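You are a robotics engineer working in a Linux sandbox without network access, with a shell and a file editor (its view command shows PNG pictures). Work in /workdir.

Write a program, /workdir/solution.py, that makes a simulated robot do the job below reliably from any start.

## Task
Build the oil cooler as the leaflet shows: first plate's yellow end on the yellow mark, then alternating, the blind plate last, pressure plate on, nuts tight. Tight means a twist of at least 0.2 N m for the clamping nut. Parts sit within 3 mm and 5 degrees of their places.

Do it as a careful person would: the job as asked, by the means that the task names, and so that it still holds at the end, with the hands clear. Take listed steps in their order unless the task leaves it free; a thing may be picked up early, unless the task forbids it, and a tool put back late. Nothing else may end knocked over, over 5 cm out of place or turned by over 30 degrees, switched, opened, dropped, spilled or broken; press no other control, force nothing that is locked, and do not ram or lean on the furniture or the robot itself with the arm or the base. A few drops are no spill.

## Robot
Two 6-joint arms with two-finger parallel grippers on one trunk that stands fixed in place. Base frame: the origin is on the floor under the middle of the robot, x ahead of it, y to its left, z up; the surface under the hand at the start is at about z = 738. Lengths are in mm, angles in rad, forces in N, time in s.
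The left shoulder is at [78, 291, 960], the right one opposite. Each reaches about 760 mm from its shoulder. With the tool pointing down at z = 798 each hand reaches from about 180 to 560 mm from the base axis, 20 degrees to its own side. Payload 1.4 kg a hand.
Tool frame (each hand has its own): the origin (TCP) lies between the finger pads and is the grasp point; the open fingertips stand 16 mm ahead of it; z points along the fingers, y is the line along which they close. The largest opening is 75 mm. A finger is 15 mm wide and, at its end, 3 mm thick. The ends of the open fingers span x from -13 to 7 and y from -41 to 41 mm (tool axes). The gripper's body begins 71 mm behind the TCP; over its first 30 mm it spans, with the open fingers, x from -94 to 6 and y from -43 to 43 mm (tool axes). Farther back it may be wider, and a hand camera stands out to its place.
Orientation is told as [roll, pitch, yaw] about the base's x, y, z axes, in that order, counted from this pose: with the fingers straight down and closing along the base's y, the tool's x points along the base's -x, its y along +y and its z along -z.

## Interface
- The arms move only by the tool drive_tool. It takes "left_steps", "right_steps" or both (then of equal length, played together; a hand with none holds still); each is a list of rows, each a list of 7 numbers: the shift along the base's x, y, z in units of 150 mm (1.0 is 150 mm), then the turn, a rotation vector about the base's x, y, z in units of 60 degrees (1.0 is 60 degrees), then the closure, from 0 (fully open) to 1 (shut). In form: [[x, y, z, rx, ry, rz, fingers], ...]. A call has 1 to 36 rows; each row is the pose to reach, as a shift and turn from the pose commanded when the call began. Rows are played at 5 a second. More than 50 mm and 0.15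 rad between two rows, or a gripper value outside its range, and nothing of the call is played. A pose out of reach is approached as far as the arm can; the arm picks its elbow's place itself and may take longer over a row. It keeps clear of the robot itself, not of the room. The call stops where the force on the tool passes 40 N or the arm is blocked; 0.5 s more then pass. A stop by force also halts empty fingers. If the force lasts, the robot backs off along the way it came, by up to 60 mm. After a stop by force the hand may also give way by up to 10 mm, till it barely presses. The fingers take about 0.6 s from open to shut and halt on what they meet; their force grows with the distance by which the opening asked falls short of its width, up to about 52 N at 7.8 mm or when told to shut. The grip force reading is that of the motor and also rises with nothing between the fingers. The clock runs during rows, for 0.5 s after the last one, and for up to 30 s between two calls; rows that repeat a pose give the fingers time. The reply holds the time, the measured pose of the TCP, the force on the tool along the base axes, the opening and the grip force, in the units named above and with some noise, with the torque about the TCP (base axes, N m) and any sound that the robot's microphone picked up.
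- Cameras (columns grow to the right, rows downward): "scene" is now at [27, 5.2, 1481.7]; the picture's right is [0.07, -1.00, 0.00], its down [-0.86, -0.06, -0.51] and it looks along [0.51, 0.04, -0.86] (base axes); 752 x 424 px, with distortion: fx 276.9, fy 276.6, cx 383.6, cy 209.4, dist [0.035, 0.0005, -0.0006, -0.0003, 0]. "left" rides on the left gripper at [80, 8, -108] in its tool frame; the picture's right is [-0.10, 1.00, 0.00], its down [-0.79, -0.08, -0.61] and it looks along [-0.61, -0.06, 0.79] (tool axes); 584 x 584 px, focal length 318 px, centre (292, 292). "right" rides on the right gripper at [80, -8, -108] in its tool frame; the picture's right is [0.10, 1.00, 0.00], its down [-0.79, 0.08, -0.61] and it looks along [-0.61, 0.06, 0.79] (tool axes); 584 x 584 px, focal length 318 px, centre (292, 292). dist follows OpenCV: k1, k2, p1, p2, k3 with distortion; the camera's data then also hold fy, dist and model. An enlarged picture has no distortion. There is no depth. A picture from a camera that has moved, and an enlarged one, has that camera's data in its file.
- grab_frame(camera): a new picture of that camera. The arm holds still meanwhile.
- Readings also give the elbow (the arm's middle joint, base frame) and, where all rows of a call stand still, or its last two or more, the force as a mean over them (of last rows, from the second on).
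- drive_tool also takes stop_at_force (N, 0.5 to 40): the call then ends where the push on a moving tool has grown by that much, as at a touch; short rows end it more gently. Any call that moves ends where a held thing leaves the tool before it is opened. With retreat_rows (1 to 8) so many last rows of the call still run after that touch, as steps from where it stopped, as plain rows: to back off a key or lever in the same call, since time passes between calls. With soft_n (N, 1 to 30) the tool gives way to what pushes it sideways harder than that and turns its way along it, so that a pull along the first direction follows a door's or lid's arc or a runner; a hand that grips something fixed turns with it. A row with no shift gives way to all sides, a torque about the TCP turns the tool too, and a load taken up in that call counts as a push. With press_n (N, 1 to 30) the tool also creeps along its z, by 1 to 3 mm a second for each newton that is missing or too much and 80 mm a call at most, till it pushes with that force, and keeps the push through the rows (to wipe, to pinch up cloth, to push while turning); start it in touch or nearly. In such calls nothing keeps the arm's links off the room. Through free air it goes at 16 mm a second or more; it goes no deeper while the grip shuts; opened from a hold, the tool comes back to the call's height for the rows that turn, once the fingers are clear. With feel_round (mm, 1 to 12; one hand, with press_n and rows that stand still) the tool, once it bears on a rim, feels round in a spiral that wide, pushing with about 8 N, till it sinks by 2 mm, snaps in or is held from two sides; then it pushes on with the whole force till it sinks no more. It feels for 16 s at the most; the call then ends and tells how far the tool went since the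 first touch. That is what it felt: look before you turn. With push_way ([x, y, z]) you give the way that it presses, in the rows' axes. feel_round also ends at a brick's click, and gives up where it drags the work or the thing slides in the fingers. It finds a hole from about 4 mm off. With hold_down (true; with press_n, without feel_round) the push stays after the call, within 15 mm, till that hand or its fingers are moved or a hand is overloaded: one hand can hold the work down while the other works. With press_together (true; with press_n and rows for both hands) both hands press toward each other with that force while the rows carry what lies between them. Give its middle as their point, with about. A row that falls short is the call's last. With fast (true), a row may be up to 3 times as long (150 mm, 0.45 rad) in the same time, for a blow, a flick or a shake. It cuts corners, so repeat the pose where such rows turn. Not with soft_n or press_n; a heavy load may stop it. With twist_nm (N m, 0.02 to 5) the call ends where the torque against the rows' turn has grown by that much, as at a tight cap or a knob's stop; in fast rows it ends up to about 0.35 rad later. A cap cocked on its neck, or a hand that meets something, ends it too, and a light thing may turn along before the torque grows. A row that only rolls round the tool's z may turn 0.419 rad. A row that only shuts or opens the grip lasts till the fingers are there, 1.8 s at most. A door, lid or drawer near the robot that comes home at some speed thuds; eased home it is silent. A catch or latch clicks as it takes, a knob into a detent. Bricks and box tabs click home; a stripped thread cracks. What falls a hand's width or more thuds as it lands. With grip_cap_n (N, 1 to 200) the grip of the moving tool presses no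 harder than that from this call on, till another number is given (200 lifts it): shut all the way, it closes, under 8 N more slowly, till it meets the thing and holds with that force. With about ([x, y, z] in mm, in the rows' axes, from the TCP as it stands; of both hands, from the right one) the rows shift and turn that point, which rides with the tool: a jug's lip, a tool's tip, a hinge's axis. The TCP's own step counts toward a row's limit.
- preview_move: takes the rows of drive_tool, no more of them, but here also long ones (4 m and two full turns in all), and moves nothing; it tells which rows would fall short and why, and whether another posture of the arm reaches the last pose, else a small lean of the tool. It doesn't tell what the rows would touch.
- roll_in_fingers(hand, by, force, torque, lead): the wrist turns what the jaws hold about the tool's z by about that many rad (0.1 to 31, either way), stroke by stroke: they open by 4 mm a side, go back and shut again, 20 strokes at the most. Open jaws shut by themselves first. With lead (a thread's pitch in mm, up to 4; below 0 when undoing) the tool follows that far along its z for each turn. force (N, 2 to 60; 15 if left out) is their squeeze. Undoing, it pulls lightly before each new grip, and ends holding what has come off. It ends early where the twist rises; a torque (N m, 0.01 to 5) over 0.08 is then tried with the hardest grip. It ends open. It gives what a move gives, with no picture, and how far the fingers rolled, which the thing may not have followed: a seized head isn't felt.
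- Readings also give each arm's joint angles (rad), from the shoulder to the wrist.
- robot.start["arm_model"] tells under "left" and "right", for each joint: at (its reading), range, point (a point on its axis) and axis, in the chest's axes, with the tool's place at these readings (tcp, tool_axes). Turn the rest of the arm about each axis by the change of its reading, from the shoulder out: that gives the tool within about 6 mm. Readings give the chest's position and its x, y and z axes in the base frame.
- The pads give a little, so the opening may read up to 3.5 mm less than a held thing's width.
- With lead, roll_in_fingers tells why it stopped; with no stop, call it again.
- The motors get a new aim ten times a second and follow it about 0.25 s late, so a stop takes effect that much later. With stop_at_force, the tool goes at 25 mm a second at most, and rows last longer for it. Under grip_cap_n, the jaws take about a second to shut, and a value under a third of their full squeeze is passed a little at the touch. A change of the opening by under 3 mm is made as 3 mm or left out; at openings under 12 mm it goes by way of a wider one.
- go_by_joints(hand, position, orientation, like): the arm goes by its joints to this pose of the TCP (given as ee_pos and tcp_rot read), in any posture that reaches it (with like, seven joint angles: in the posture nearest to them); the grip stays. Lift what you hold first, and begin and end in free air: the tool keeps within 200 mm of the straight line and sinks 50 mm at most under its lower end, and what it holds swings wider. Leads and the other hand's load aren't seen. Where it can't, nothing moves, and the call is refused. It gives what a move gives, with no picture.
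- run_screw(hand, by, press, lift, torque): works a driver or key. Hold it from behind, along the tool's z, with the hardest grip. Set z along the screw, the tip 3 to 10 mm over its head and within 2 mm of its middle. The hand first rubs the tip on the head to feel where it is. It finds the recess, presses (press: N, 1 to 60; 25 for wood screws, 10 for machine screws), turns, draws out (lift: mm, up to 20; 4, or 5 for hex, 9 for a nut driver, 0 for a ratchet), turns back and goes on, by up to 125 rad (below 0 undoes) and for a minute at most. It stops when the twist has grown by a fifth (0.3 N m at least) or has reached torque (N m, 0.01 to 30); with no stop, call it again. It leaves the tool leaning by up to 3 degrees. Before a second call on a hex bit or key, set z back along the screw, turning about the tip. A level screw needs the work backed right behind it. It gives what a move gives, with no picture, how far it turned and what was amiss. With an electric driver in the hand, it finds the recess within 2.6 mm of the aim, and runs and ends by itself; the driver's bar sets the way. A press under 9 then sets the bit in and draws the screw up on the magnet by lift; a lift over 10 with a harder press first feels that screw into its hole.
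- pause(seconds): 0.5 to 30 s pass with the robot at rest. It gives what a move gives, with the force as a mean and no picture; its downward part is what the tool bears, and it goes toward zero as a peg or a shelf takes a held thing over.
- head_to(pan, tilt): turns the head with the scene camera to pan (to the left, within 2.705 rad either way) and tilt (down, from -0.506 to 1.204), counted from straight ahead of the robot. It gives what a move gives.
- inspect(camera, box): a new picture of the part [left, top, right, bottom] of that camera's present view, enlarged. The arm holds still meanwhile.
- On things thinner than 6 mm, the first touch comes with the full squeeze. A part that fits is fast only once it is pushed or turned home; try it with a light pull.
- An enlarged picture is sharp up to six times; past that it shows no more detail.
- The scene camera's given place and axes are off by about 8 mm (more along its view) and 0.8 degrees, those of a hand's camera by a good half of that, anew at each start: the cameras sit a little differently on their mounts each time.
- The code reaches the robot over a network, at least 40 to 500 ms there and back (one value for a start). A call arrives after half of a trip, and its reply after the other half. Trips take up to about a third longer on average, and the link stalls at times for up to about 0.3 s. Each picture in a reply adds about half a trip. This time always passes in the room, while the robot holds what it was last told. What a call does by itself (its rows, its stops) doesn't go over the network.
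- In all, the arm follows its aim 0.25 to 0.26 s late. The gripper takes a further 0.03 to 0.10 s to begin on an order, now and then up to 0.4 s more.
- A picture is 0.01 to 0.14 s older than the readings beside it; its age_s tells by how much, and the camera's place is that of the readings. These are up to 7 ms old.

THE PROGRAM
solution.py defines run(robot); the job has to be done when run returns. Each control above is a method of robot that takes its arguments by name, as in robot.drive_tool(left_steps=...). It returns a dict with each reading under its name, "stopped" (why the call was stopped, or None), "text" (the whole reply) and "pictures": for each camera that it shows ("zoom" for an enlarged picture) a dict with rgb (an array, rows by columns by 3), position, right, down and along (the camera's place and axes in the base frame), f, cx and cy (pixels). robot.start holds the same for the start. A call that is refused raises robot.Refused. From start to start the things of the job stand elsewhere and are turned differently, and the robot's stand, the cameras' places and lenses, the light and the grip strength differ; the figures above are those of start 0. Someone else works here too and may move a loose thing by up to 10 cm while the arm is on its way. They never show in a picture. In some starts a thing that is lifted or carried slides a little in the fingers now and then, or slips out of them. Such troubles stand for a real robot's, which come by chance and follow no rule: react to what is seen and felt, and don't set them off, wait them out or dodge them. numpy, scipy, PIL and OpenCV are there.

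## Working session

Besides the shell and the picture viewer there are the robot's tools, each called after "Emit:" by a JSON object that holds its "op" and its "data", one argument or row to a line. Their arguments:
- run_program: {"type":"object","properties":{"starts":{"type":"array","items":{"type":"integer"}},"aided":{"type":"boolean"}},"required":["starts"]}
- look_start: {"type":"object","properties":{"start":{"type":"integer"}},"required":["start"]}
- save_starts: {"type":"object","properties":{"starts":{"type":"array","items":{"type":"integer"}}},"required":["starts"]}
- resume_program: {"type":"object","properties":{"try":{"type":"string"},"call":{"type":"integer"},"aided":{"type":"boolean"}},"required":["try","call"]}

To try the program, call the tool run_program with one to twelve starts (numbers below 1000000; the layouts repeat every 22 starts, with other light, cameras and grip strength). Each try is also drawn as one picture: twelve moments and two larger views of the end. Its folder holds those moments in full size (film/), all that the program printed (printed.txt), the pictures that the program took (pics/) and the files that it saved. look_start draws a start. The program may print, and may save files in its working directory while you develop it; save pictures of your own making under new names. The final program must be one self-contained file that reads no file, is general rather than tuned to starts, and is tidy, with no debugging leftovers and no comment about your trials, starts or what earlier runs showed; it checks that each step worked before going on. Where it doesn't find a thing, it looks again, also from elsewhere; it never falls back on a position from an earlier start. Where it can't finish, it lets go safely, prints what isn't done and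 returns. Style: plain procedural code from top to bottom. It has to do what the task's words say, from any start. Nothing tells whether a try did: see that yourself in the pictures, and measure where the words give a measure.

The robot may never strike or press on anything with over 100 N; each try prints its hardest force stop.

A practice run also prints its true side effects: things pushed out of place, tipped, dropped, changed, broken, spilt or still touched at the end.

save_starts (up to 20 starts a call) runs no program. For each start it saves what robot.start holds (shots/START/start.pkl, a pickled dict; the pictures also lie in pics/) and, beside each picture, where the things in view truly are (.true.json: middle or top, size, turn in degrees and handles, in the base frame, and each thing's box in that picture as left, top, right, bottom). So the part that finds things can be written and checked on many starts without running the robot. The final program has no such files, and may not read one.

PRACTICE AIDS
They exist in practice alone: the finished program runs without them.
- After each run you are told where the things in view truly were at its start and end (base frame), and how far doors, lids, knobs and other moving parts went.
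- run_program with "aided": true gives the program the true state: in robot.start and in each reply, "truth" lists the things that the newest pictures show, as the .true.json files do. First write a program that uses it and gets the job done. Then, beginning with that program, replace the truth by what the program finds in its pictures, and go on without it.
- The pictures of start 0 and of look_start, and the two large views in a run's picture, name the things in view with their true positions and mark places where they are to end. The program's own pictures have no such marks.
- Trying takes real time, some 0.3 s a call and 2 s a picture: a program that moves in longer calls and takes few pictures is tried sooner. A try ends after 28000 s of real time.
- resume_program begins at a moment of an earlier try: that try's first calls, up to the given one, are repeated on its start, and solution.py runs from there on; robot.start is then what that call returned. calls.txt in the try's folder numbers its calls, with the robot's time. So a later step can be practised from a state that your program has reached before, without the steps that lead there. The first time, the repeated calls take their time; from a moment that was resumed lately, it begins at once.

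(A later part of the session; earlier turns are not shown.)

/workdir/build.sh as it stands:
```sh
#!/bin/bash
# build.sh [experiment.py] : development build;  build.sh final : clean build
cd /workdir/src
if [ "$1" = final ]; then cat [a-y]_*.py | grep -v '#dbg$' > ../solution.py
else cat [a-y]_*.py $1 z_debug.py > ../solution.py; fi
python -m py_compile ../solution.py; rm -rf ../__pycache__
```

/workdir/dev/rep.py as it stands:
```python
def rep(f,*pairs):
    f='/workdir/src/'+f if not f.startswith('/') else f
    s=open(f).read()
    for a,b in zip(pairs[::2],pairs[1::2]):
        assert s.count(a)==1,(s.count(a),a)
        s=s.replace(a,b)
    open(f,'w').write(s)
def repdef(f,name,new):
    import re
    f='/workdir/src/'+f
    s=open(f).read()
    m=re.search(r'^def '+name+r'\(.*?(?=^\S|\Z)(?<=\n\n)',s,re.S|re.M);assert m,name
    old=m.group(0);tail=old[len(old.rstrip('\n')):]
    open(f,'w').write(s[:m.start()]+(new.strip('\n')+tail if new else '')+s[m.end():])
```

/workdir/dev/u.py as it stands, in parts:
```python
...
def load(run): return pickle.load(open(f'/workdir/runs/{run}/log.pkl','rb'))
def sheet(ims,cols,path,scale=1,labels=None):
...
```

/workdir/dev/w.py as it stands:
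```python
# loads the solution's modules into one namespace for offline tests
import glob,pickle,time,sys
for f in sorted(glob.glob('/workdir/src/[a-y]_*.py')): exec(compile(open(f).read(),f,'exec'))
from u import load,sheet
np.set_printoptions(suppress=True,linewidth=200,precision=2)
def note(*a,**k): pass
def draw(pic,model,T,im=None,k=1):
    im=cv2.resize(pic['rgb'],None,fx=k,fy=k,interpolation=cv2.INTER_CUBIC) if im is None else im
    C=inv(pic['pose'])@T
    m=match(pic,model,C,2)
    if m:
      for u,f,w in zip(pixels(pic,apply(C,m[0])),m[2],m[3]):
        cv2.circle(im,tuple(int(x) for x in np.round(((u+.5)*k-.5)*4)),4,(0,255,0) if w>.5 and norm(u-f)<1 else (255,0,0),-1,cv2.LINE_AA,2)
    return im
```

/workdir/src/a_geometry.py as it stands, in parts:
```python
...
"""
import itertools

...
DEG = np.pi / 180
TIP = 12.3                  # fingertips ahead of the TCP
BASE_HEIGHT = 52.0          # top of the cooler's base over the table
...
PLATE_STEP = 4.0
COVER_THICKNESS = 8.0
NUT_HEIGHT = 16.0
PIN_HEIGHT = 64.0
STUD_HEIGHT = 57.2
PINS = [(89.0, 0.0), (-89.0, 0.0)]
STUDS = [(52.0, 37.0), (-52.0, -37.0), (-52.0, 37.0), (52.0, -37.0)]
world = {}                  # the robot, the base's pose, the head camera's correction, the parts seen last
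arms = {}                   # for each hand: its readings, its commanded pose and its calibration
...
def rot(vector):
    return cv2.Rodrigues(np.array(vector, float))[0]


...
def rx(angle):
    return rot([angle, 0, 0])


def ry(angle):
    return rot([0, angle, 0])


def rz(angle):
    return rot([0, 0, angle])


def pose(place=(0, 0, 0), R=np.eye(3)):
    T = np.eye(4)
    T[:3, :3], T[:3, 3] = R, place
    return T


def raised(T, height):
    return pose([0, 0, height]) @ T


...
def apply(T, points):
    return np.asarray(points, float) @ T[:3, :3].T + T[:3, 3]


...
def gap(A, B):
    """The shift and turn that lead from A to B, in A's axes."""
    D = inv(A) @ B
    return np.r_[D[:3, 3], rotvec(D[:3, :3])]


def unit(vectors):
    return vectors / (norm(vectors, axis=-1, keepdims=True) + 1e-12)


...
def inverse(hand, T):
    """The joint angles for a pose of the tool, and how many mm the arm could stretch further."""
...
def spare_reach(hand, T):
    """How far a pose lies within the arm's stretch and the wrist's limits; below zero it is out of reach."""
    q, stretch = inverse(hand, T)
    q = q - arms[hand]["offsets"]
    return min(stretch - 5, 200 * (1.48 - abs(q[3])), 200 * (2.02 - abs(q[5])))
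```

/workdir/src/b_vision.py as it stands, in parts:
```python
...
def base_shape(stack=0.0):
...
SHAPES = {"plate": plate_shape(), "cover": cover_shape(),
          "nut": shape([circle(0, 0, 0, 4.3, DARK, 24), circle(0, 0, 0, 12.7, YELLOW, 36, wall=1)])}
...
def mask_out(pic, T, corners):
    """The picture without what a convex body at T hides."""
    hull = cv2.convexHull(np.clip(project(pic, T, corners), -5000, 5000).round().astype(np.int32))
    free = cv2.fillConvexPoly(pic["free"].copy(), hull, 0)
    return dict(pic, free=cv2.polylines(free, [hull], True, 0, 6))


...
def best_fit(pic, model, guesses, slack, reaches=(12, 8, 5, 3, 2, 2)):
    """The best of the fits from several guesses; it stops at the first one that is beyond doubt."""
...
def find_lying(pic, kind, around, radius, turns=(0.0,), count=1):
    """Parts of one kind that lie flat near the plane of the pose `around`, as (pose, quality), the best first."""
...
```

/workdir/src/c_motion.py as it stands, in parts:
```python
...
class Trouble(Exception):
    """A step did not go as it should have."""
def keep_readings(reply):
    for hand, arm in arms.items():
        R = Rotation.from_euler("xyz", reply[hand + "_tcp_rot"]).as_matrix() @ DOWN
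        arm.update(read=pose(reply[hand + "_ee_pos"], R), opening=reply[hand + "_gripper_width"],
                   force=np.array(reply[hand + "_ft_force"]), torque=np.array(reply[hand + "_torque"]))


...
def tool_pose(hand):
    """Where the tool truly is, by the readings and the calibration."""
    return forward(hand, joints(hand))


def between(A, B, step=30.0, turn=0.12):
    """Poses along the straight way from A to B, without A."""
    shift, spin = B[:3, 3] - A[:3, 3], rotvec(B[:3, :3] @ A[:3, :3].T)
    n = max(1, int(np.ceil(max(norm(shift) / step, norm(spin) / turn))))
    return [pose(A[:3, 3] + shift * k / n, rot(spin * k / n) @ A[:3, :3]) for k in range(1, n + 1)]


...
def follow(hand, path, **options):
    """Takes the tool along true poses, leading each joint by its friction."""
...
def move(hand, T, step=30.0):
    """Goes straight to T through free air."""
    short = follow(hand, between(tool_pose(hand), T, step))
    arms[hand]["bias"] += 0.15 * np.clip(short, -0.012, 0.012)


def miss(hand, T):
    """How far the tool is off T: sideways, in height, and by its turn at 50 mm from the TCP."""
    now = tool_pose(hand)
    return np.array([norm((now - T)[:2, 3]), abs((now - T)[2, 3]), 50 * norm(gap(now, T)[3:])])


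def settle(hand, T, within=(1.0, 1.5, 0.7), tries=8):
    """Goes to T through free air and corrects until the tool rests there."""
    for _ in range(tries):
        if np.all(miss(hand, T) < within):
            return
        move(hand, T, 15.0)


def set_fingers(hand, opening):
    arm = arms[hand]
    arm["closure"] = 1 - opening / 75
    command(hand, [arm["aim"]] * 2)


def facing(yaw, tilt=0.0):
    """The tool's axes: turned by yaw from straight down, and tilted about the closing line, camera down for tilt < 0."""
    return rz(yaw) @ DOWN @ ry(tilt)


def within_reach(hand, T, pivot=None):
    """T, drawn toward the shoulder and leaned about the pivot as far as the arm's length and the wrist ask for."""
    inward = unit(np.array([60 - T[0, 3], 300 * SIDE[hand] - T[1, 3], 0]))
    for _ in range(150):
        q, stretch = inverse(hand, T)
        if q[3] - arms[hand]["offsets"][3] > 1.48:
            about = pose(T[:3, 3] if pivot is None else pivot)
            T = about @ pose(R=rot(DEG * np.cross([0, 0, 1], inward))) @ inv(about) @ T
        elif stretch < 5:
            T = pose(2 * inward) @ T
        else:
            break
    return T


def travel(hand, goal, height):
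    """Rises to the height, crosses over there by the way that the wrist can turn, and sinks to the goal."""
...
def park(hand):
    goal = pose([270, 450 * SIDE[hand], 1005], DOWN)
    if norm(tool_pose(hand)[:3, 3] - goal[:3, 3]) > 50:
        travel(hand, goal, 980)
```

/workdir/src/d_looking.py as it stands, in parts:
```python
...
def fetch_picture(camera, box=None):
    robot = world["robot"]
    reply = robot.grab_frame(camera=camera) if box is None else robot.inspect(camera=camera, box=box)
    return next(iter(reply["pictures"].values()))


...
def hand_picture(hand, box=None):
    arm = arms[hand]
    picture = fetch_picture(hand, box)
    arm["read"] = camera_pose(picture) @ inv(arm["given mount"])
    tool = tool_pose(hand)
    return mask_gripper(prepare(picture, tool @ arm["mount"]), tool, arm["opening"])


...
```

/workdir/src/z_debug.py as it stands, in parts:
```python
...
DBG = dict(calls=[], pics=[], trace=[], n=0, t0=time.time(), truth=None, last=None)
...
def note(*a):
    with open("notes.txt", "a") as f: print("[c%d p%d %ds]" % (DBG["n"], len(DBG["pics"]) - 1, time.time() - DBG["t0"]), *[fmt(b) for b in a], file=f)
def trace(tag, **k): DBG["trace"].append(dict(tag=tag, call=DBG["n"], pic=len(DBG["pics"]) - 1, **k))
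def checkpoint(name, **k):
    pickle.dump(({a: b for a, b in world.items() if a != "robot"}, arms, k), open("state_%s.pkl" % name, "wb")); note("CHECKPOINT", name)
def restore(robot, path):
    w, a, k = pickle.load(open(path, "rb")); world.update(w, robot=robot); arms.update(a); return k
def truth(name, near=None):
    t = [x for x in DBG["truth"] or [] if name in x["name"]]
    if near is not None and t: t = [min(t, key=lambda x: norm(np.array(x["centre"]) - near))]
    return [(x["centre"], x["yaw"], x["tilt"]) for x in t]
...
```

```bash
cd /workdir; cat runs/012_*/notes.txt | cut -c1-700
```

```text
[c2 p0 1s] plate ([460.71 324.7  755.61   0.17  -0.23  88.27], 0.93) [460.47 323.82 758.33  -0.02   0.03  88.57]
[c2 p0 1s] nut [461.59 461.39 755.85  -0.03   0.02  -0.  ] 1.00
[c7 p0 4s] touch 7.50 [-2.29 -1.89  6.82] [-0.06  0.12  0.13] [ 0.8  0.4 -0.5]
[c8 p0 5s] touch 5.00 [-1.48  0.03  5.32] [-0.06  0.18 -0.1 ] [-2.3 -0.5  0.8]
[c9 p0 5s] touch 2.50 [-1.25 -0.99  2.83] [0.06 0.06 0.02] [-2.6 -0.9  2.1]
[c10 p0 6s] touch 0.00 [-1.11  0.37  2.52] [-0.17 -0.06 -0.04] [-2.9 -1.1  3.9]
[c11 p0 6s] touch -2.50 [-0.55 -0.79  2.74] [0.06 0.06 0.02] [-3.   0.   3.1]
[c12 p0 7s] touch -5.00 [-1.52  0.45  2.43] [-0.06  0.   -0.1 ] [-2.5 -1.6  6. ]
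[c13 p0 7s] touch -7.50 [-0.74 -1.07  2.43] [-0.05  0.    0.02] [-0.8 -0.8  5.8]
[c14 p0 7s] touch -10.00 [-1.22  0.25  2.23] [-0.05  0.   -0.1 ] [-1.2 -1.9  7.3]
[c15 p0 8s] touch -12.50 [-0.93  0.04  2.33] [-0.05  0.   -0.1 ] [-0.9 -0.7  8.1]
[c16 p0 9s] touch -15.00 [-0.98  0.15  2.01] [-0.12  0.23 -0.04] [-2.9 -3.1  9.4]
[c17 p1 9s] plate ()
[c23 p2 12s] nut [461.04 462.84 756.66  -0.04  -0.07   0.03] 1.00
[c24 p2 13s] [0.31 1.26 0.23]
[c25 p2 14s] opening 24.80
[c27 p3 18s] held [  -0.71    0.      2.72 -179.98    0.32 -179.98] [  -0.48   -0.73    3.76 -179.89    0.33 -179.98] 0.91
[c27 p3 18s] base [507.53  69.11 795.06   0.12   0.01  89.78] 0.88 (((467.00, 126.00, 886.00), -104.00, 1))
[c29 p3 20s] 12.50 [0.53 0.56 0.25]
[c30 p4 20s] held [  -0.71    0.      2.72 -179.98    0.32 -179.98] [  -0.53   -0.73    3.8  -179.9     0.28 -179.98] 0.92
[c30 p4 20s] base [507.55  69.05 795.66   0.2   -0.03  89.8 ] 0.94 (((468.00, 128.00, 863.00), -104.00, 1))
[c30 p4 20s] 12.78 [0.57 0.65 0.27]
[c31 p4 21s] down 3 [ 0.26 -0.34  0.88 -0.02 -0.18  0.03] [ 5.9 -3.2  0.6] (((467.00, 128.00, 857.00), -104.00, 1))
[c32 p4 22s] down 0 [-0.01 -0.21 -0.35 -0.    0.27  0.09] [-6.7  3.1 -1.3] (((468.00, 128.00, 857.00), -104.00, 1))
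[c33 p4 22s] down -3 [-0.09  0.07 -3.15 -0.01  0.16  0.03] [ 3.9 -2.4  0. ] (((467.00, 128.00, 853.00), -104.00, 1))
[c34 p4 23s] down -6 [ 0.83 -0.35 -5.23 -0.01 -0.01  0.03] [ 4.  -2.5 -0.4] (((468.00, 128.00, 851.00), -104.00, 1))
[c35 p4 24s] down -9 [ 1.54  0.43 -7.72  0.1  -0.25  0.09] [ 3.8 -1.6 -0.9] (((469.00, 129.00, 849.00), -103.00, 0))
[c36 p4 25s] down -12 [ 1.74  0.5  -7.82  0.09 -0.3   0.09] [ 5.1 -2.1  1.8] (((469.00, 129.00, 849.00), -103.00, 0))
[c37 p4 26s] down -15 [ 1.66  0.15 -8.    0.09 -0.53  0.09] [ 5.3 -2.8  4.3] (((469.00, 129.00, 849.00), -103.00, 0))
[c39 p5 27s] CHECKPOINT nut
[c40 p5 55s] (time_s: 170.0, left_ee_pos: [473.2, 127.1, 848.3], left_tcp_rot: [-0.029, 0.011, -2.541], left_ft_force: [-0.6, 0.4, 1.6], left_mean force: [-0.42, 0.27, 0.9], left_torque: [0.02, 0.05, 0.01], left_gripper_width: 75.0, left_grasp_force: 0.0, left_joint angles: [0.492, 0.698, 0.0, 1.412, 1.052, 1.595, -2.049], left_elbow: [227.1, 210.0, 1161.9], fingers rolled: 1.78, strokes: 4)
[c41 p6 56s] (((469.00, 129.00, 848.00), 158.00, 0))
[c42 p6 88s] (time_s: 246.3, left_ee_pos: [475.1, 129.7, 836.3], left_tcp_rot: [-0.004, 0.016, -2.461], left_ft_force: [1.3, -0.6, 0.6], left_mean force: [0.98, -0.88, 0.83], left_torque: [0.01, 0.01, 0.03], left_gripper_width: 74.9, left_grasp_force: 0.1, left_joint angles: [0.485, 0.705, 0.0, 1.45, 0.984, 1.587, -1.977], left_elbow: [228.9, 210.9, 1161.2], fingers rolled: 0.052, strokes: 3)
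[c43 p7 89s] (((469.00, 129.00, 848.00), 157.00, 0))
[c44 p7 120s] (time_s: 323.9, left_ee_pos: [477.2, 128.3, 830.3], left_tcp_rot: [0.002, 0.019, -2.536], left_ft_force: [0.4, -0.4, 0.2], left_mean force: [0.4, -0.3, 0.68], left_torque: [0.0, 0.03, 0.0], left_gripper_width: 75.0, left_grasp_force: 0.2, left_joint angles: [0.483, 0.705, 0.0, 1.477, 0.949, 1.587, -2.054], left_elbow: [228.9, 210.9, 1161.2], fingers rolled: 0.227, strokes: 3)
[c45 p8 121s] (((469.00, 129.00, 848.00), 145.00, 0))
[c45 p8 121s] END 323.90
```

```bash
cd /workdir; tail -9 runs/012_start0/calls.txt; cd dev; cat >> w.py <<'E'
def dbg(run):
    D=pickle.load(open(glob.glob('/workdir/runs/%s*/dbg.pkl'%run)[0] if 'start' not in run else '/workdir/runs/%s/dbg.pkl'%run,'rb'));return D
def rgb(D,i): return np.ascontiguousarray(cv2.imdecode(D['pics'][i]['rgb'],1)[...,::-1])
E
cat > show.py <<'E'
from w import *
D=dbg(sys.argv[1]);I=[int(a) for a in sys.argv[2].split(',')] if ':' not in sys.argv[2] else list(range(*[int(a) for a in sys.argv[2].split(':')]))
sheet([rgb(D,i) for i in I],int(sys.argv[3]) if len(sys.argv)>3 else 3,'a.png',float(sys.argv[4]) if len(sys.argv)>4 else .75,I)
E
python show.py 012 0,2,3,4,5,6
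```

```text
79 106.6 s drive_tool
80 106.8 s grab_frame
81 108.2 s pause
82 170.0 s roll_in_fingers
83 170.2 s grab_frame
84 246.3 s roll_in_fingers
85 246.6 s grab_frame
86 323.9 s roll_in_fingers
87 324.2 s grab_frame
```

View /workdir/dev/a.png

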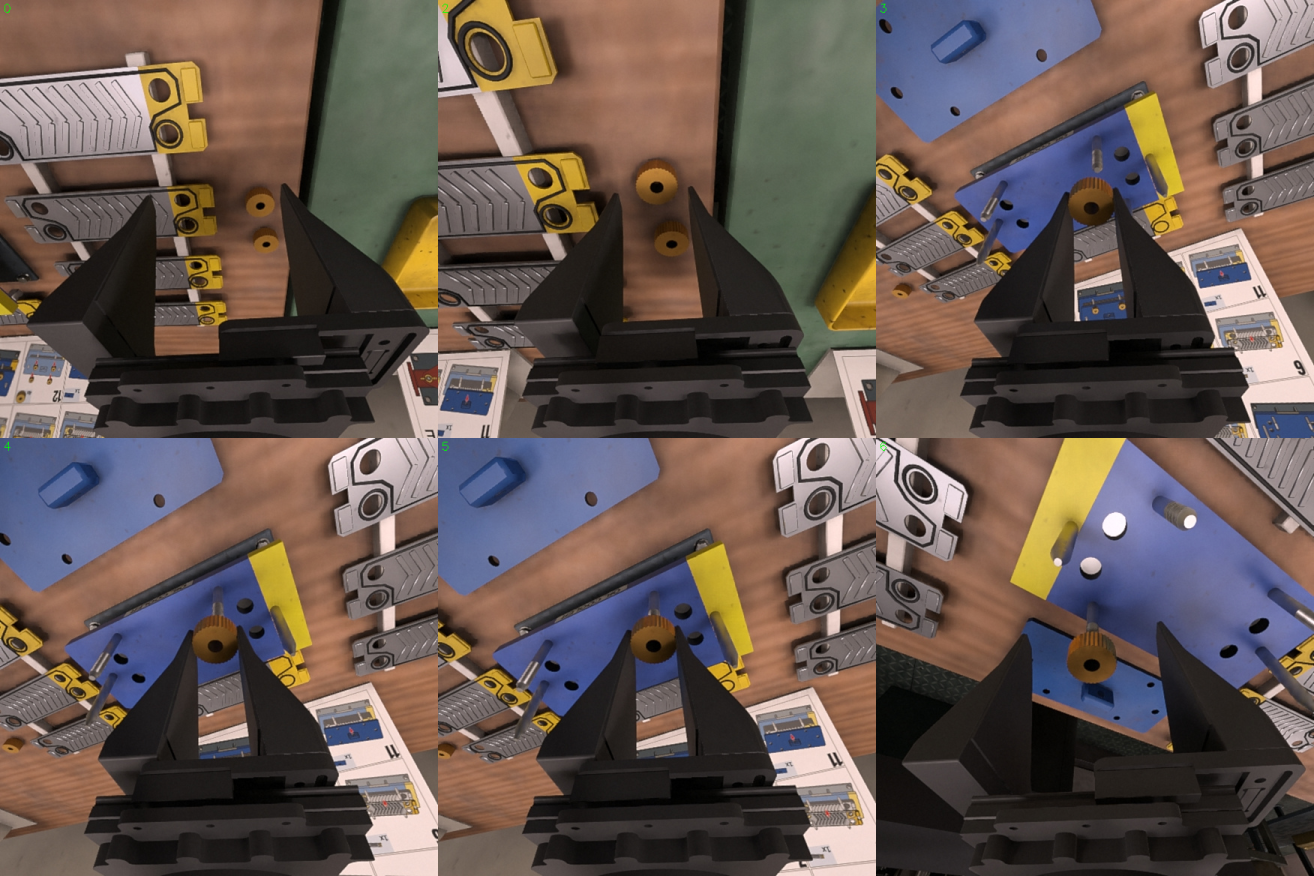

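```bash
cd /workdir; cat > dev/e4.py <<'E'
def tips_at(place, R): return pose(place - R @ [1, 0, TIP], R)
def run(robot):
    k = restore(robot, "/workdir/runs/012_start0/state_nut.pkl"); B = k["B"]
    hand = "left"; arm = arms[hand]
    c = apply(B, [52, 37, 52 + 8])
    at = lambda yaw, dz=0: tips_at(c + [0, 0, dz], facing(yaw * DEG, -25 * DEG))
    move(hand, tool_pose(hand))
    set_fingers(hand, 38)
    move(hand, at(-20)); a0 = -20; z = 0
    for i in range(12):
        follow(hand, [at(a, z) for a in np.linspace(a0, 30, 15)]); a0 = -80
        m = miss(hand, at(30, z))
        set_fingers(hand, 21); w = arm["opening"]; g = DBG["last"]["left_grasp_force"]
        try: follow(hand, [at(a, z - 3) for a in np.linspace(30, -80, 15)], twist_nm=0.5)
        except Trouble as e: note(e)
        note(i, m, w, g, "end", gap(at(-80, z - 3), tool_pose(hand)) * [1, 1, 1, 57, 57, 57], arm["force"], arm["torque"])
        set_fingers(hand, 38)
        fetch_picture(hand); t = truth("nut", B[:3, 3]); note(t, DBG["last"]["time_s"]); z = t[0][0][2] - 849
E
./build.sh ../dev/e4.py
```

```text
(no output)
```

Emit:
{"op": "resume_program", "data": {
  "try": "012_start0",
  "call": 81,
  "aided": true
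}}

```text
start 0: the program ran to its end; ended at 241 s after 63 calls; force stops 0; side effects: none; picture: runs/013_start0/film.png
truly, at the start (base frame, mm): channel plate middle [369.0, 332.0, 753.0], turned -91.0 degrees; channel plate middle [457.0, 331.0, 753.0], turned -91.0 degrees; channel plate middle [545.0, 330.0, 753.0], turned -91.0 degrees; channel plate middle [633.0, 328.0, 753.0], turned -91.0 degrees; channel plate middle [344.0, -184.0, 753.0], turned -87.0 degrees; channel plate middle [432.0, -180.0, 753.0], turned -87.0 degrees; channel plate middle [519.0, -176.0, 753.0], turned -87.0 degrees; channel plate middle [607.0, -172.0, 753.0], turned -87.0 degrees; blind plate middle [615.0, 84.0, 753.0], turned -89.0 degrees; pressure plate middle [360.0, 57.0, 754.0], turned -89.0 degrees; clamping nut middle [455.0, 468.0, 745.0], turned -85.0 degrees; clamping nut middle [505.0, 474.0, 745.0], turned -92.0 degrees; clamping nut middle [509.0, -356.0, 745.0], turned -89.0 degrees; clamping nut middle [584.0, -313.0, 745.0], turned -110.0 degrees; distance tube middle [452.0, -403.0, 820.0], turned -90.0 degrees; drive shaft middle [453.0, -461.0, 824.0], turned -90.0 degrees
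truly, at the end (base frame, mm): channel plate middle [367.0, 332.0, 753.0], turned -89.0 degrees; channel plate middle [457.0, 331.0, 753.0], turned -91.0 degrees; channel plate middle [545.0, 330.0, 753.0], turned -91.0 degrees; channel plate middle [633.0, 328.0, 753.0], turned -91.0 degrees; channel plate middle [344.0, -184.0, 753.0], turned -87.0 degrees; channel plate middle [432.0, -180.0, 753.0], turned -87.0 degrees; channel plate middle [519.0, -176.0, 753.0], turned -87.0 degrees; channel plate middle [607.0, -172.0, 753.0], turned -87.0 degrees; blind plate middle [615.0, 84.0, 753.0], turned -89.0 degrees; pressure plate middle [360.0, 57.0, 754.0], turned -89.0 degrees; clamping nut middle [469.0, 129.0, 844.0], turned 24.0 degrees; clamping nut middle [509.0, -356.0, 745.0], turned -89.0 degrees; clamping nut middle [584.0, -313.0, 745.0], turned -110.0 degrees; plate rest middle [615.0, 84.0, 744.0], turned -89.0 degrees; plate rest middle [501.0, 330.0, 744.0], turned -91.0 degrees; distance tube middle [452.0, -403.0, 820.0], turned -90.0 degrees
```

```bash
cd /workdir; cat runs/013_*/notes.txt | cut -c1-300 | head -80
```

```text
[c6 p-1 31s] 0 [0.55 0.75 0.23] 24.60 20.10 end [-0.29  1.31 -1.96 -0.14 -0.15 -0.39] [-4.9  0.6  0.1] [-0.01 -0.08  0.03]
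[c8 p0 32s] (((469.00, 129.00, 848.00), 147.00, 0)) 122.30
[c11 p0 37s] 1 [0.53 0.44 0.17] 25.00 23.10 end [-0.93  1.17 -1.45 -0.25 -0.26 -0.39] [-6.3  1.9  0.8] [-0.03  0.    0.06]
[c13 p1 39s] (((469.00, 129.00, 848.00), 37.00, 0)) 133.20
[c16 p1 44s] 2 [1.47 0.12 0.22] 25.00 25.40 end [-1.5   1.2  -1.96 -0.22 -0.32 -0.08] [-0.7 -0.4  0.7] [-0.02  0.04  0.05]
[c18 p2 45s] (((469.00, 129.00, 848.00), -72.00, 0)) 143.80
[c21 p2 51s] 3 [0.91 0.16 0.13] 24.60 20.50 end [-1.44  1.31 -1.79 -0.37 -0.55 -0.44] [ 0.3 -0.8  0.4] [-0.01  0.14  0.03]
[c23 p3 52s] (((469.00, 129.00, 847.00), 178.00, 0)) 154.50
[c26 p3 57s] 4 [0.99 0.14 0.22] 25.00 25.90 end [-0.79  1.21 -1.62 -0.16 -0.26 -0.18] [-5.1  1.7 -0.2] [-0.04 -0.09  0.06]
[c28 p4 59s] (((469.00, 129.00, 847.00), 68.00, 0)) 165.80
[c31 p4 63s] 5 [0.18 0.33 0.18] 24.80 25.20 end [-0.62  1.35 -1.7  -0.05 -0.26 -0.19] [-4.8  1.1  0.2] [ 0.03 -0.07  0.06]
[c33 p5 65s] (((469.00, 129.00, 846.00), -40.00, 0)) 176.40
[c36 p5 70s] 6 [1.4  0.21 0.12] 24.60 20.60 end [-0.87  1.4  -1.49 -0.16 -0.43 -0.18] [-6.2  1.4  0.4] [-0.04 -0.17  0.09]
[c38 p6 72s] (((469.00, 129.00, 846.00), -151.00, 0)) 187.20
[c41 p6 77s] 7 [1.04 0.01 0.4 ] 25.00 25.70 end [-1.3   1.04 -1.83 -0.16 -0.26 -0.18] [-5.   1.2 -0.3] [-0.04  0.06  0.07]
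[c43 p7 78s] (((469.00, 129.00, 846.00), 99.00, 0)) 197.90
[c46 p7 84s] 8 [0.26 0.34 0.15] 24.60 25.50 end [-0.48  0.98 -1.97 -0.53 -0.15 -0.65] [-5.2  1.5 -0.1] [0.03 0.06 0.07]
[c48 p8 85s] (((469.00, 129.00, 845.00), -7.00, 0)) 208.30
[c51 p8 90s] 9 [0.89 0.27 0.27] 25.00 22.20 end [-1.34  1.38 -2.25 -0.15 -0.26 -0.29] [-5.4  0.4  0.4] [ 0.   -0.12  0.03]
[c53 p9 91s] (((469.00, 129.00, 845.00), -118.00, 0)) 219.10
[c56 p9 96s] 10 [1.16 0.07 0.07] 25.00 25.50 end [-1.12  1.28 -1.8  -0.25 -0.26 -0.39] [-4.8  0.3  0.2] [ 0.01 -0.01  0.07]
[c58 p10 97s] (((469.00, 129.00, 844.00), 133.00, 0)) 229.80
[c61 p10 103s] 11 [0.5  0.43 0.16] 24.60 20.80 end [-0.94  1.17 -1.23 -0.31 -0.38 -0.28] [-4.9  1.5  0.3] [-0.06  0.02  0.11]
[c63 p11 104s] (((469.00, 129.00, 844.00), 24.00, 0)) 240.60
[c63 p11 104s] END 240.60
```

```bash
cd /workdir/src; cat > e_planning.py <<'E'

# ---------------------------------------------------------------- choosing grips

def block(T, low, high):
    """An obstacle: a box between two corners in the frame T."""
    return inv(T @ pose(np.add(low, high) / 2)), np.subtract(high, low) / 2


def obstacles(without=None):
    base = world["base"]
    blocks = [block(base, (-115, -55, -BASE_HEIGHT), (115, 55, -44)), block(base, (-110, -50, -44), (110, 50, 0))]
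    blocks += [block(base, (x - 4, y - 4, 0), (x + 4, y + 4, PIN_HEIGHT)) for x, y in PINS]
    blocks += [block(base, (x - 4, y - 4, 0), (x + 4, y + 4, STUD_HEIGHT)) for x, y in STUDS]
    sizes = {"plate": [((-95, -29, -2), (95, 29, 2))], "nut": [((-12, -12, -NUT_HEIGHT), (12, 12, 0))],
             "cover": [((-107, -48, -8), (107, 48, 0)), ((-20, -7, 0), (20, 7, 26))]}
    for kind, parts in world["parts"].items():
        blocks += [block(part["pose"], *size) for part in parts if part is not without for size in sizes[kind]]
    return blocks + world["neighbours"]


@functools.cache
def hand_points(hand, opening):
    """Points on the fingers, the gripper's body, the wrist and the camera, in the tool's frame."""
    points = []
    for up in np.arange(0, 80, 5.0):
        back = np.interp(up, [0, 6, 26, 41, 51, 66], [-4, -11, -28, -43, -54, -94])
        thick = np.interp(up, [0, 26, 63], [2, 7, 25])
        points += [(x, s * (opening / 2 + y), TIP - up) for x in np.linspace(back, 6, 2 + int((6 - back) / 8))
                   for y in np.linspace(0, thick, 2 + int(thick / 10)) for s in (1, -1)]
    points += itertools.product(np.linspace(-94, 6, 11), np.linspace(-50, 50, 11), (-65, -90))
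    points += [(-44 + 38 * np.cos(a), 38 * np.sin(a), z) for a in np.arange(0, 6.2, 0.39) for z in range(-260, -90, 20)]
    points += itertools.product(range(9, 100, 10), 8 * SIDE[hand] + np.array([-13, 0, 13]), (-103, -129))
    return np.array(points, float)


def clearance(points, blocks):
    beyond = [np.abs(apply(T, points)) - half for T, half in blocks]
    return min((norm(np.maximum(d, 0), axis=1) + np.minimum(d.max(1), 0)).min() for d in beyond)


def make_grip(spot, yaw, tilt, lean, width, slack, cost, final):
    """A way to hold a part: the tool's pose in the part's frame, with the higher fingertip at the spot's depth.

    A final grip leaves free what has to go onto the cooler; the others only serve to bring a part nearer."""
    upright = rz(yaw * DEG) @ rx(lean * DEG)
    R, opening = upright @ facing(0, tilt * DEG), width + slack
    tips = np.array(spot, float) - upright[:, 2] * opening / 2 * abs(np.tan(lean * DEG))
    return dict(hold=pose(tips - R @ [1, 0, TIP], R), up=upright[:, 2], width=width * np.cos(lean * DEG),
                opening=opening, cost=cost, final=final)


GRIPS = {
    "plate": [make_grip((0, 0, -5), yaw, tilt, lean, 58, 12, abs(tilt + 20) / 10 + abs(lean), tilt < -8)
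              for yaw in (0, 180) for tilt in (-31, -26, -20, -14, 0, 15) for lean in (0, 5, -5)]
    + [make_grip((x, y, -4), yaw, tilt, lean, 23.6, 7, 10 + abs(tilt + 10) / 10 + abs(lean) / 2, False)
       for x in (90, -90) for y in (17.2, -17.2) for yaw in (0, 180) for tilt in range(-40, 21, 10)
       for lean in range(-21, 22, 3)],
    "cover": [make_grip((0, 0, 9), yaw, tilt, 0, 14, 24, abs(tilt + 20) / 10, True)
              for yaw in (0, 180) for tilt in range(-45, 1, 5)]
    + [make_grip((0, 0, 9), yaw, tilt, 0, 40, 18, 10 + abs(tilt + 10) / 10, True)
       for yaw in (90, 270) for tilt in range(-40, 1, 10)],
    "nut": [make_grip((0, 0, -9), yaw, tilt, 0, 26, 14, abs(tilt + 15) / 5, True)
            for yaw in range(0, 360, 15) for tilt in range(-40, 1, 5)]}


def strain(hand, T):
    """What working at a pose costs: the arm is the less exact, the more it is stretched."""
    spare = spare_reach(hand, T)
    return np.inf if spare < 0 else 8 * np.exp(-spare / 10)


def is_clear(hand, grip, T, blocks):
    """Whether the hand can come down on a part at T without touching anything else."""
    points = apply(T @ grip["hold"], hand_points(hand, grip["opening"]))
    return (points[:, 2].min() > world["table"] - 2
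            and all(clearance(points + height * T[:3, :3] @ grip["up"], blocks) > 4 for height in (0, 25)))


def over_seat(base, seat, height, roll=0.0):
    """A part's pose at a height over the base and above its seat, rolled about the base's long axis."""
    return base @ pose([*seat[:2, 3], height], rx(roll) @ seat[:3, :3])


def seating(hand, kind, hold, seats):
    """The cheapest way to bring a held part onto one of its seats: cost, seat, and the roll that the reach asks for."""
    height, rolls = {"plate": (PIN_HEIGHT + 10, range(-8, 9, 2)), "cover": (PIN_HEIGHT + 16, (-2, 0, 2)),
                     "nut": (STUD_HEIGHT + NUT_HEIGHT + 8, (0,))}[kind]
    ways = [(strain(hand, over_seat(world["base"], seat, height, roll * DEG) @ hold) + 0.6 * abs(roll), seat, roll * DEG)
            for seat in seats for roll in rolls]
    return min(ways, key=lambda way: way[0])


def plan(kind, parts, seats):
    """The next move toward getting one of the parts onto a seat: part, hand, grip, and a place to put it down first
    if no hand can do it in one go."""
    finals = [(grip["cost"] + seating(hand, kind, grip["hold"], seats)[0], hand, grip)
              for hand in SIDE for grip in GRIPS[kind] if grip["final"]]

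    def direct(T, blocks):
        ways = [(cost + strain(hand, T @ grip["hold"]), hand, grip) for cost, hand, grip in finals if cost < np.inf]
        return next((way for way in sorted(ways, key=lambda way: way[0])
                     if way[0] < np.inf and is_clear(*way[1:], T, blocks)), None)

    ways = [(way[0] + part.get("later", 0), part, *way[1:], None) for part in parts
            if (way := direct(part["pose"], obstacles(part)))]
    if ways:
        return min(ways, key=lambda way: way[0])[1:]
    for part in parts:
        blocks = obstacles(part)
        rests = [(way[0], T) for T in free_rests(kind, blocks) if (way := direct(T, blocks))]
        for hand, grip in itertools.product(SIDE, GRIPS[kind]):
            first = grip["cost"] + strain(hand, part["pose"] @ grip["hold"]) + part.get("later", 0)
            ways += [(first + strain(hand, T @ grip["hold"]) + then + norm(gap(part["pose"], T)[3:])
                      + norm(gap(part["pose"], T)[:3]) / 50, part, hand, grip, T) for then, T in rests if first < np.inf]
    for cost, part, hand, grip, T in sorted(ways, key=lambda way: way[0]):
        if cost < np.inf and all(is_clear(hand, grip, at, obstacles(part)) for at in (part["pose"], T)):
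            return part, hand, grip, T
    raise Trouble(f"no {kind} was found that a hand can get at")


def free_rests(kind, blocks):
    """Poses where a part can be put down for a while: places that other parts have left."""
    outline = np.array(list(itertools.product(np.linspace(-95, 95, 20), (-29, 0, 29), (0,))))
    return [T @ pose(R=rz(turn)) for T in world["rests"][kind] for turn in (0, np.pi)
            if clearance(apply(T, outline), blocks) > 8]

E
cat > f_handling.py <<'E'

# ---------------------------------------------------------------- handling the parts

def look_at_lying(hand, kind, T, radius):
    """The lying part near T as this hand's camera sees it."""
    pic = hand_picture(hand)
    found = find_lying(pic, kind, T, (radius, radius), np.arange(-9, 10, 3) * DEG, 2)
    note("lying", kind, [(gap(T, f[0]) * [1, 1, 1, 57, 57, 57], f[1]) for f in found])  #dbg
    if not found:
        raise Trouble(f"the {kind} is not where it was")
    return min(found, key=lambda part: norm(part[0][:3, 3] - T[:3, 3]))[0]


def look_at_held(hand, kind, pic):
    """Measures how the part sits in the fingers; tells by how many mm its rim has moved there."""
    arm, tool = arms[hand], tool_pose(hand)
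    if arm["opening"] < arm["grip"]["width"] - 5:
        raise Trouble(f"the {kind} has left the fingers")
    pivot = pose([1, 0, TIP - 4])
    guesses = [tool @ pivot @ pose(shift, ry(turn * DEG)) @ inv(pivot) @ inv(arm["hold"])
               for shift in ((0, 0, 0), (0, 0, 4), (7, 0, 0), (-7, 0, 0)) for turn in (0, 5, -5, 12, -12)]
    T, quality = best_fit(pic, SHAPES[kind], guesses, (5, 5, 5, 0.1, 0.1, 0.1))
    change = gap(tool @ inv(arm["hold"]), T)
    note("held", kind, change * [1, 1, 1, 57, 57, 57], quality, arm["opening"])  #dbg
    trace("held", kind=kind, T=T, cam=pic["pose"], tool=tool, q=quality)  #dbg
    if quality < 0.6:
        raise Trouble(f"the {kind} is not seen in the fingers")
    arm["hold"] = inv(T) @ tool
    return norm(change[:3]) + (13 if kind == "nut" else 90) * norm(change[3:])


def look_at_base(hand, pic, stack, held=None):
    """The base's pose as this hand finds it from where it is now."""
    if held:
        pic = mask_out(pic, tool_pose(hand) @ inv(arms[hand]["hold"]), [
            point for depth in (0, 8) for point in SHAPES[held]["edges"][:, :3] - [0, 0, depth]])
    guesses = [raised(world["base"], height) for height in (0, 4, -4, 8, -8)]
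    base, quality = best_fit(pic, base_shape(stack), guesses, (6, 6, 4, 0.01, 0.01, 0.02), (10, 6, 4, 3, 2, 2))
    note("base", gap(world["base"], base) * [1, 1, 1, 57, 57, 57], quality)  #dbg
    trace("base", T=base, cam=pic["pose"], stack=stack, q=quality)  #dbg
    if quality < 0.6 or norm(gap(world["base"], base)[:3]) > 15:
        raise Trouble("the base is not seen from the hand")
    return base


def pick(hand, kind, part, grip):
    arm, T = arms[hand], part["pose"]
    park(OTHER[hand])
    arm["closure"] = 1 - grip["opening"] / 75

    def above(height):
        return T @ pose(height * grip["up"]) @ grip["hold"]

    travel(hand, within_reach(hand, above(45), T[:3, 3]), carry_height(kind))
    T = look_at_lying(hand, kind, T, 25)
    if spare_reach(hand, above(0)) < -3 or not is_clear(hand, grip, T, obstacles(part)):
        note("MARGINAL", spare_reach(hand, above(0)))  #dbg
    settle(hand, above(20), (1.5, 3, 1))
    T = look_at_lying(hand, kind, T, 8)
    settle(hand, above(20), (1.2, 3, 0.7))
    follow(hand, [above(13), above(6), above(0)])
    for _ in range(4):
        if miss(hand, above(0))[1] > 1.5:
            follow(hand, [above(0)])
    note("down", miss(hand, above(0)), spare_reach(hand, above(0)))  #dbg
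    if miss(hand, above(0))[1] > 4:
        raise Trouble(f"the fingers did not get down beside the {kind}")
    set_fingers(hand, 0)
    note("shut", arm["opening"], grip["width"])  #dbg
    if not -4 < arm["opening"] - grip["width"] < 2.5:
        raise Trouble(f"the fingers did not close on the {kind}")
    arm["grip"], arm["hold"] = grip, inv(T) @ tool_pose(hand)
    move(hand, within_reach(hand, raised(tool_pose(hand), 20)), 7)
    look_at_held(hand, kind, hand_picture(hand))


def carry_height(kind):
    return world["base"][2, 3] + PIN_HEIGHT + (55 if kind == "cover" else 45)


def let_go(hand, height):
    arm = arms[hand]
    set_fingers(hand, arm["grip"]["opening"])
    arm["grip"] = None
    path = between(tool_pose(hand), raised(tool_pose(hand), height), 12)
    follow(hand, [within_reach(hand, T, T[:3, 3]) for T in path])


def put_down(hand, kind, T):
    arm = arms[hand]
    travel(hand, within_reach(hand, raised(T, 30) @ arm["hold"]), carry_height(kind))
    look_at_held(hand, kind, hand_picture(hand))
    settle(hand, raised(T, 12) @ arm["hold"], (2, 3, 1))
    follow(hand, [raised(T, height) @ arm["hold"] for height in (6, 2, -1, -3)])
    let_go(hand, 30)


def stack_part(hand, kind, seats, stack):
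    """Lowers the held plate or cover along the pins onto a stack of that height."""
    arm, thickness = arms[hand], COVER_THICKNESS if kind == "cover" else PLATE_STEP / 2
    _, seat, roll = seating(hand, kind, arm["hold"], seats)
    base, clear = world["base"], PIN_HEIGHT + thickness

    def tool_at(height):
        return over_seat(base, seat, height, roll) @ arm["hold"]

    for _ in range(4):
        aside = pose([-90 if kind == "cover" else -60, 0, 0]) @ tool_at(clear + 22)
        travel(hand, within_reach(hand, aside), carry_height(kind))
        pic = hand_picture(hand)
        look_at_held(hand, kind, pic)
        base = look_at_base(hand, pic, stack, kind)
        move(hand, within_reach(hand, tool_at(clear + 14)))
        look_at_held(hand, kind, hand_picture(hand))
        settle(hand, tool_at(clear + 5), (0.9, 2.5, 0.5))
        note("hover", miss(hand, tool_at(clear + 5)), spare_reach(hand, tool_at(clear + 5)), roll / DEG)  #dbg
        follow(hand, [tool_at(height) for height in clear - np.arange(0, 17, 4)])
        moved = look_at_held(hand, kind, hand_picture(hand))
        note("on pins", moved, gap(over_seat(base, seat, clear - 16, roll), tool_pose(hand) @ inv(arm["hold"])) * [1, 1, 1, 57, 57, 57])  #dbg
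        if moved < 5 and miss(hand, tool_at(clear - 16))[1] < 7:
            break
        move(hand, within_reach(hand, tool_at(clear + 14)))
    else:
        raise Trouble(f"the {kind} does not go onto the pins")
    tips = apply(inv(base) @ tool_at(0), hand_points(hand, arm["grip"]["opening"]))[:, 2].min()
    lowest = max(stack + thickness - 3, stack + 1 - tips)
    follow(hand, between(tool_at(clear - 16), tool_at(lowest), 7))
    note("low", lowest - stack - thickness, miss(hand, tool_at(lowest)))  #dbg
    let_go(hand, PIN_HEIGHT + 20 - lowest)
    return seat


def is_seated(hand, kind, seat, stack):
    """Whether the hand's camera finds the part in its seat, on top of a stack that is now of that height."""
    pic = hand_picture(hand)
    base = look_at_base(hand, pic, stack)
    T, quality = best_fit(pic, SHAPES[kind], [base @ seat], (5, 5, 5, 0.05, 0.05, 0.05), (8, 5, 3, 2, 2))
    off = gap(base @ seat, T)
    note("SEATED?", off * [1, 1, 1, 57, 57, 57], quality, truth("plate", base[:3, 3] + [0, 0, 70]))  #dbg
    trace("seated", kind=kind, T=T, cam=pic["pose"], q=quality)  #dbg
    return quality > 0.6 and norm(off[:2]) < 3 and abs(off[2]) < 2.5 and norm(off[3:]) < 3 * DEG

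E
cd ../dev; python - <<'E'
from rep import *
rep('a_geometry.py','import itertools','import functools\nimport itertools','DOWN = ','OTHER = {"left": "right", "right": "left"}\nDOWN = ')
repdef('c_motion.py','within_reach','''
def within_reach(hand, T, pivot=None):
    """T, brought within the arm's reach: leaned about the pivot if there is one, else drawn toward the shoulder."""
    inward = unit(np.array([60 - T[0, 3], 300 * SIDE[hand] - T[1, 3], 0]))
    for step in range(150):
        q, stretch = inverse(hand, T)
        if q[3] - arms[hand]["offsets"][3] > 1.48 or (stretch < 5 and pivot is not None and step < 30):
            about = pose(T[:3, 3] if pivot is None else pivot)
            T = about @ pose(R=rot(0.5 * DEG * np.cross([0, 0, 1], inward))) @ inv(about) @ T
        elif stretch < 5:
            T = pose(max(1, 5 - stretch) * inward) @ T
        else:
            break
    return T
''')
E
cat > e5.py <<'E'
def run(robot):
    world["parts"] = restore(robot, "/workdir/runs/010_start0/state_cal.pkl")["parts"]
    world["neighbours"] = []; world["rests"] = {"plate": [p["pose"] for p in world["parts"]["plate"]]}
    for k in range(10):
        kind = "plate" if k < 9 else "cover"
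        seats = [pose([0, 0, 4 * k + 2], rz(np.pi * k))] if k < 9 else [pose([0, 0, 44], rz(a)) for a in (0, np.pi)]
        while True:
            part, hand, grip, rest = plan(kind, [p for p in world["parts"][kind] if p["blind"] == (k == 8)], seats)
            note("PLAN", k, part["pose"], hand, grip["hold"], rest if rest is not None else "")
            pick(hand, kind, part, grip)
            if rest is None: break
            put_down(hand, kind, rest); part["pose"] = rest
        world["parts"][kind] = [p for p in world["parts"][kind] if p is not part]
        seat = stack_part(hand, kind, seats, 4 * k)
        is_seated(hand, kind, seat, 4 * k + 4)
        keep_readings(robot.pause(seconds=.5)); checkpoint(k)
E
../build.sh ../dev/e5.py
```

```text
(no output)
```

Emit:
{"op": "resume_program", "data": {
  "try": "010_start0",
  "call": 42,
  "aided": true
}}

```text
start 0: the program ran to its end; ended at 425 s after 240 calls; force stops 0; side effects: pc plate is still touched; picture: runs/014_start0/film.png
truly, at the start (base frame, mm): channel plate middle [369.0, 332.0, 753.0], turned -91.0 degrees; channel plate middle [457.0, 331.0, 753.0], turned -91.0 degrees; channel plate middle [545.0, 330.0, 753.0], turned -91.0 degrees; channel plate middle [633.0, 328.0, 753.0], turned -91.0 degrees; channel plate middle [344.0, -184.0, 753.0], turned -87.0 degrees; channel plate middle [432.0, -180.0, 753.0], turned -87.0 degrees; channel plate middle [519.0, -176.0, 753.0], turned -87.0 degrees; channel plate middle [607.0, -172.0, 753.0], turned -87.0 degrees; blind plate middle [615.0, 84.0, 753.0], turned -89.0 degrees; pressure plate middle [360.0, 57.0, 754.0], turned -89.0 degrees; clamping nut middle [455.0, 468.0, 745.0], turned -85.0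 degrees; clamping nut middle [505.0, 474.0, 745.0], turned -92.0 degrees; clamping nut middle [509.0, -356.0, 745.0], turned -89.0 degrees; clamping nut middle [584.0, -313.0, 745.0], turned -110.0 degrees; distance tube middle [452.0, -403.0, 820.0], turned -90.0 degrees; drive shaft middle [453.0, -461.0, 824.0], turned -90.0 degrees
truly, at the end (base frame, mm): channel plate middle [507.0, 78.0, 795.0], turned 90.0 degrees; channel plate middle [506.0, 76.0, 791.0], turned -90.0 degrees; channel plate middle [506.0, 77.0, 799.0], turned -90.0 degrees; channel plate middle [506.0, 78.0, 819.0], turned 90.0 degrees; channel plate middle [506.0, 76.0, 807.0], turned -90.0 degrees; channel plate middle [506.0, 77.0, 811.0], turned 91.0 degrees; channel plate middle [507.0, 78.0, 803.0], turned 90.0 degrees; channel plate middle [507.0, 77.0, 815.0], turned -89.0 degrees; blind plate middle [444.0, 74.0, 878.0], turned -90.0 degrees; pressure plate middle [360.0, 57.0, 754.0], turned -89.0 degrees; clamping nut middle [509.0, -356.0, 745.0], turned -89.0 degrees; clamping nut middle [584.0, -313.0, 745.0], turned -110.0 degrees; plate rest middle [615.0, 84.0, 744.0], turned -89.0 degrees; distance tube middle [452.0, -403.0, 820.0], turned -90.0 degrees; drive shaft middle [453.0, -461.0, 824.0], turned -90.0 degrees; distance tube middle [453.0, -519.0, 820.0], turned -90.0 degrees
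Traceback (most recent call last):
  File "solution.py", line 1003, in run
    try: _run(Spy(robot))
         ~~~~^^^^^^^^^^^^
  File "solution.py", line 964, in run
    seat = stack_part(hand, kind, seats, 4 * k)
  File "solution.py", line 920, in stack_part
    base = look_at_base(hand, pic, stack, kind)
  File "solution.py", line 850, in look_at_base
    raise Trouble("the base is not seen from the hand")
<run_path>.Trouble: the base is not seen from the hand
```

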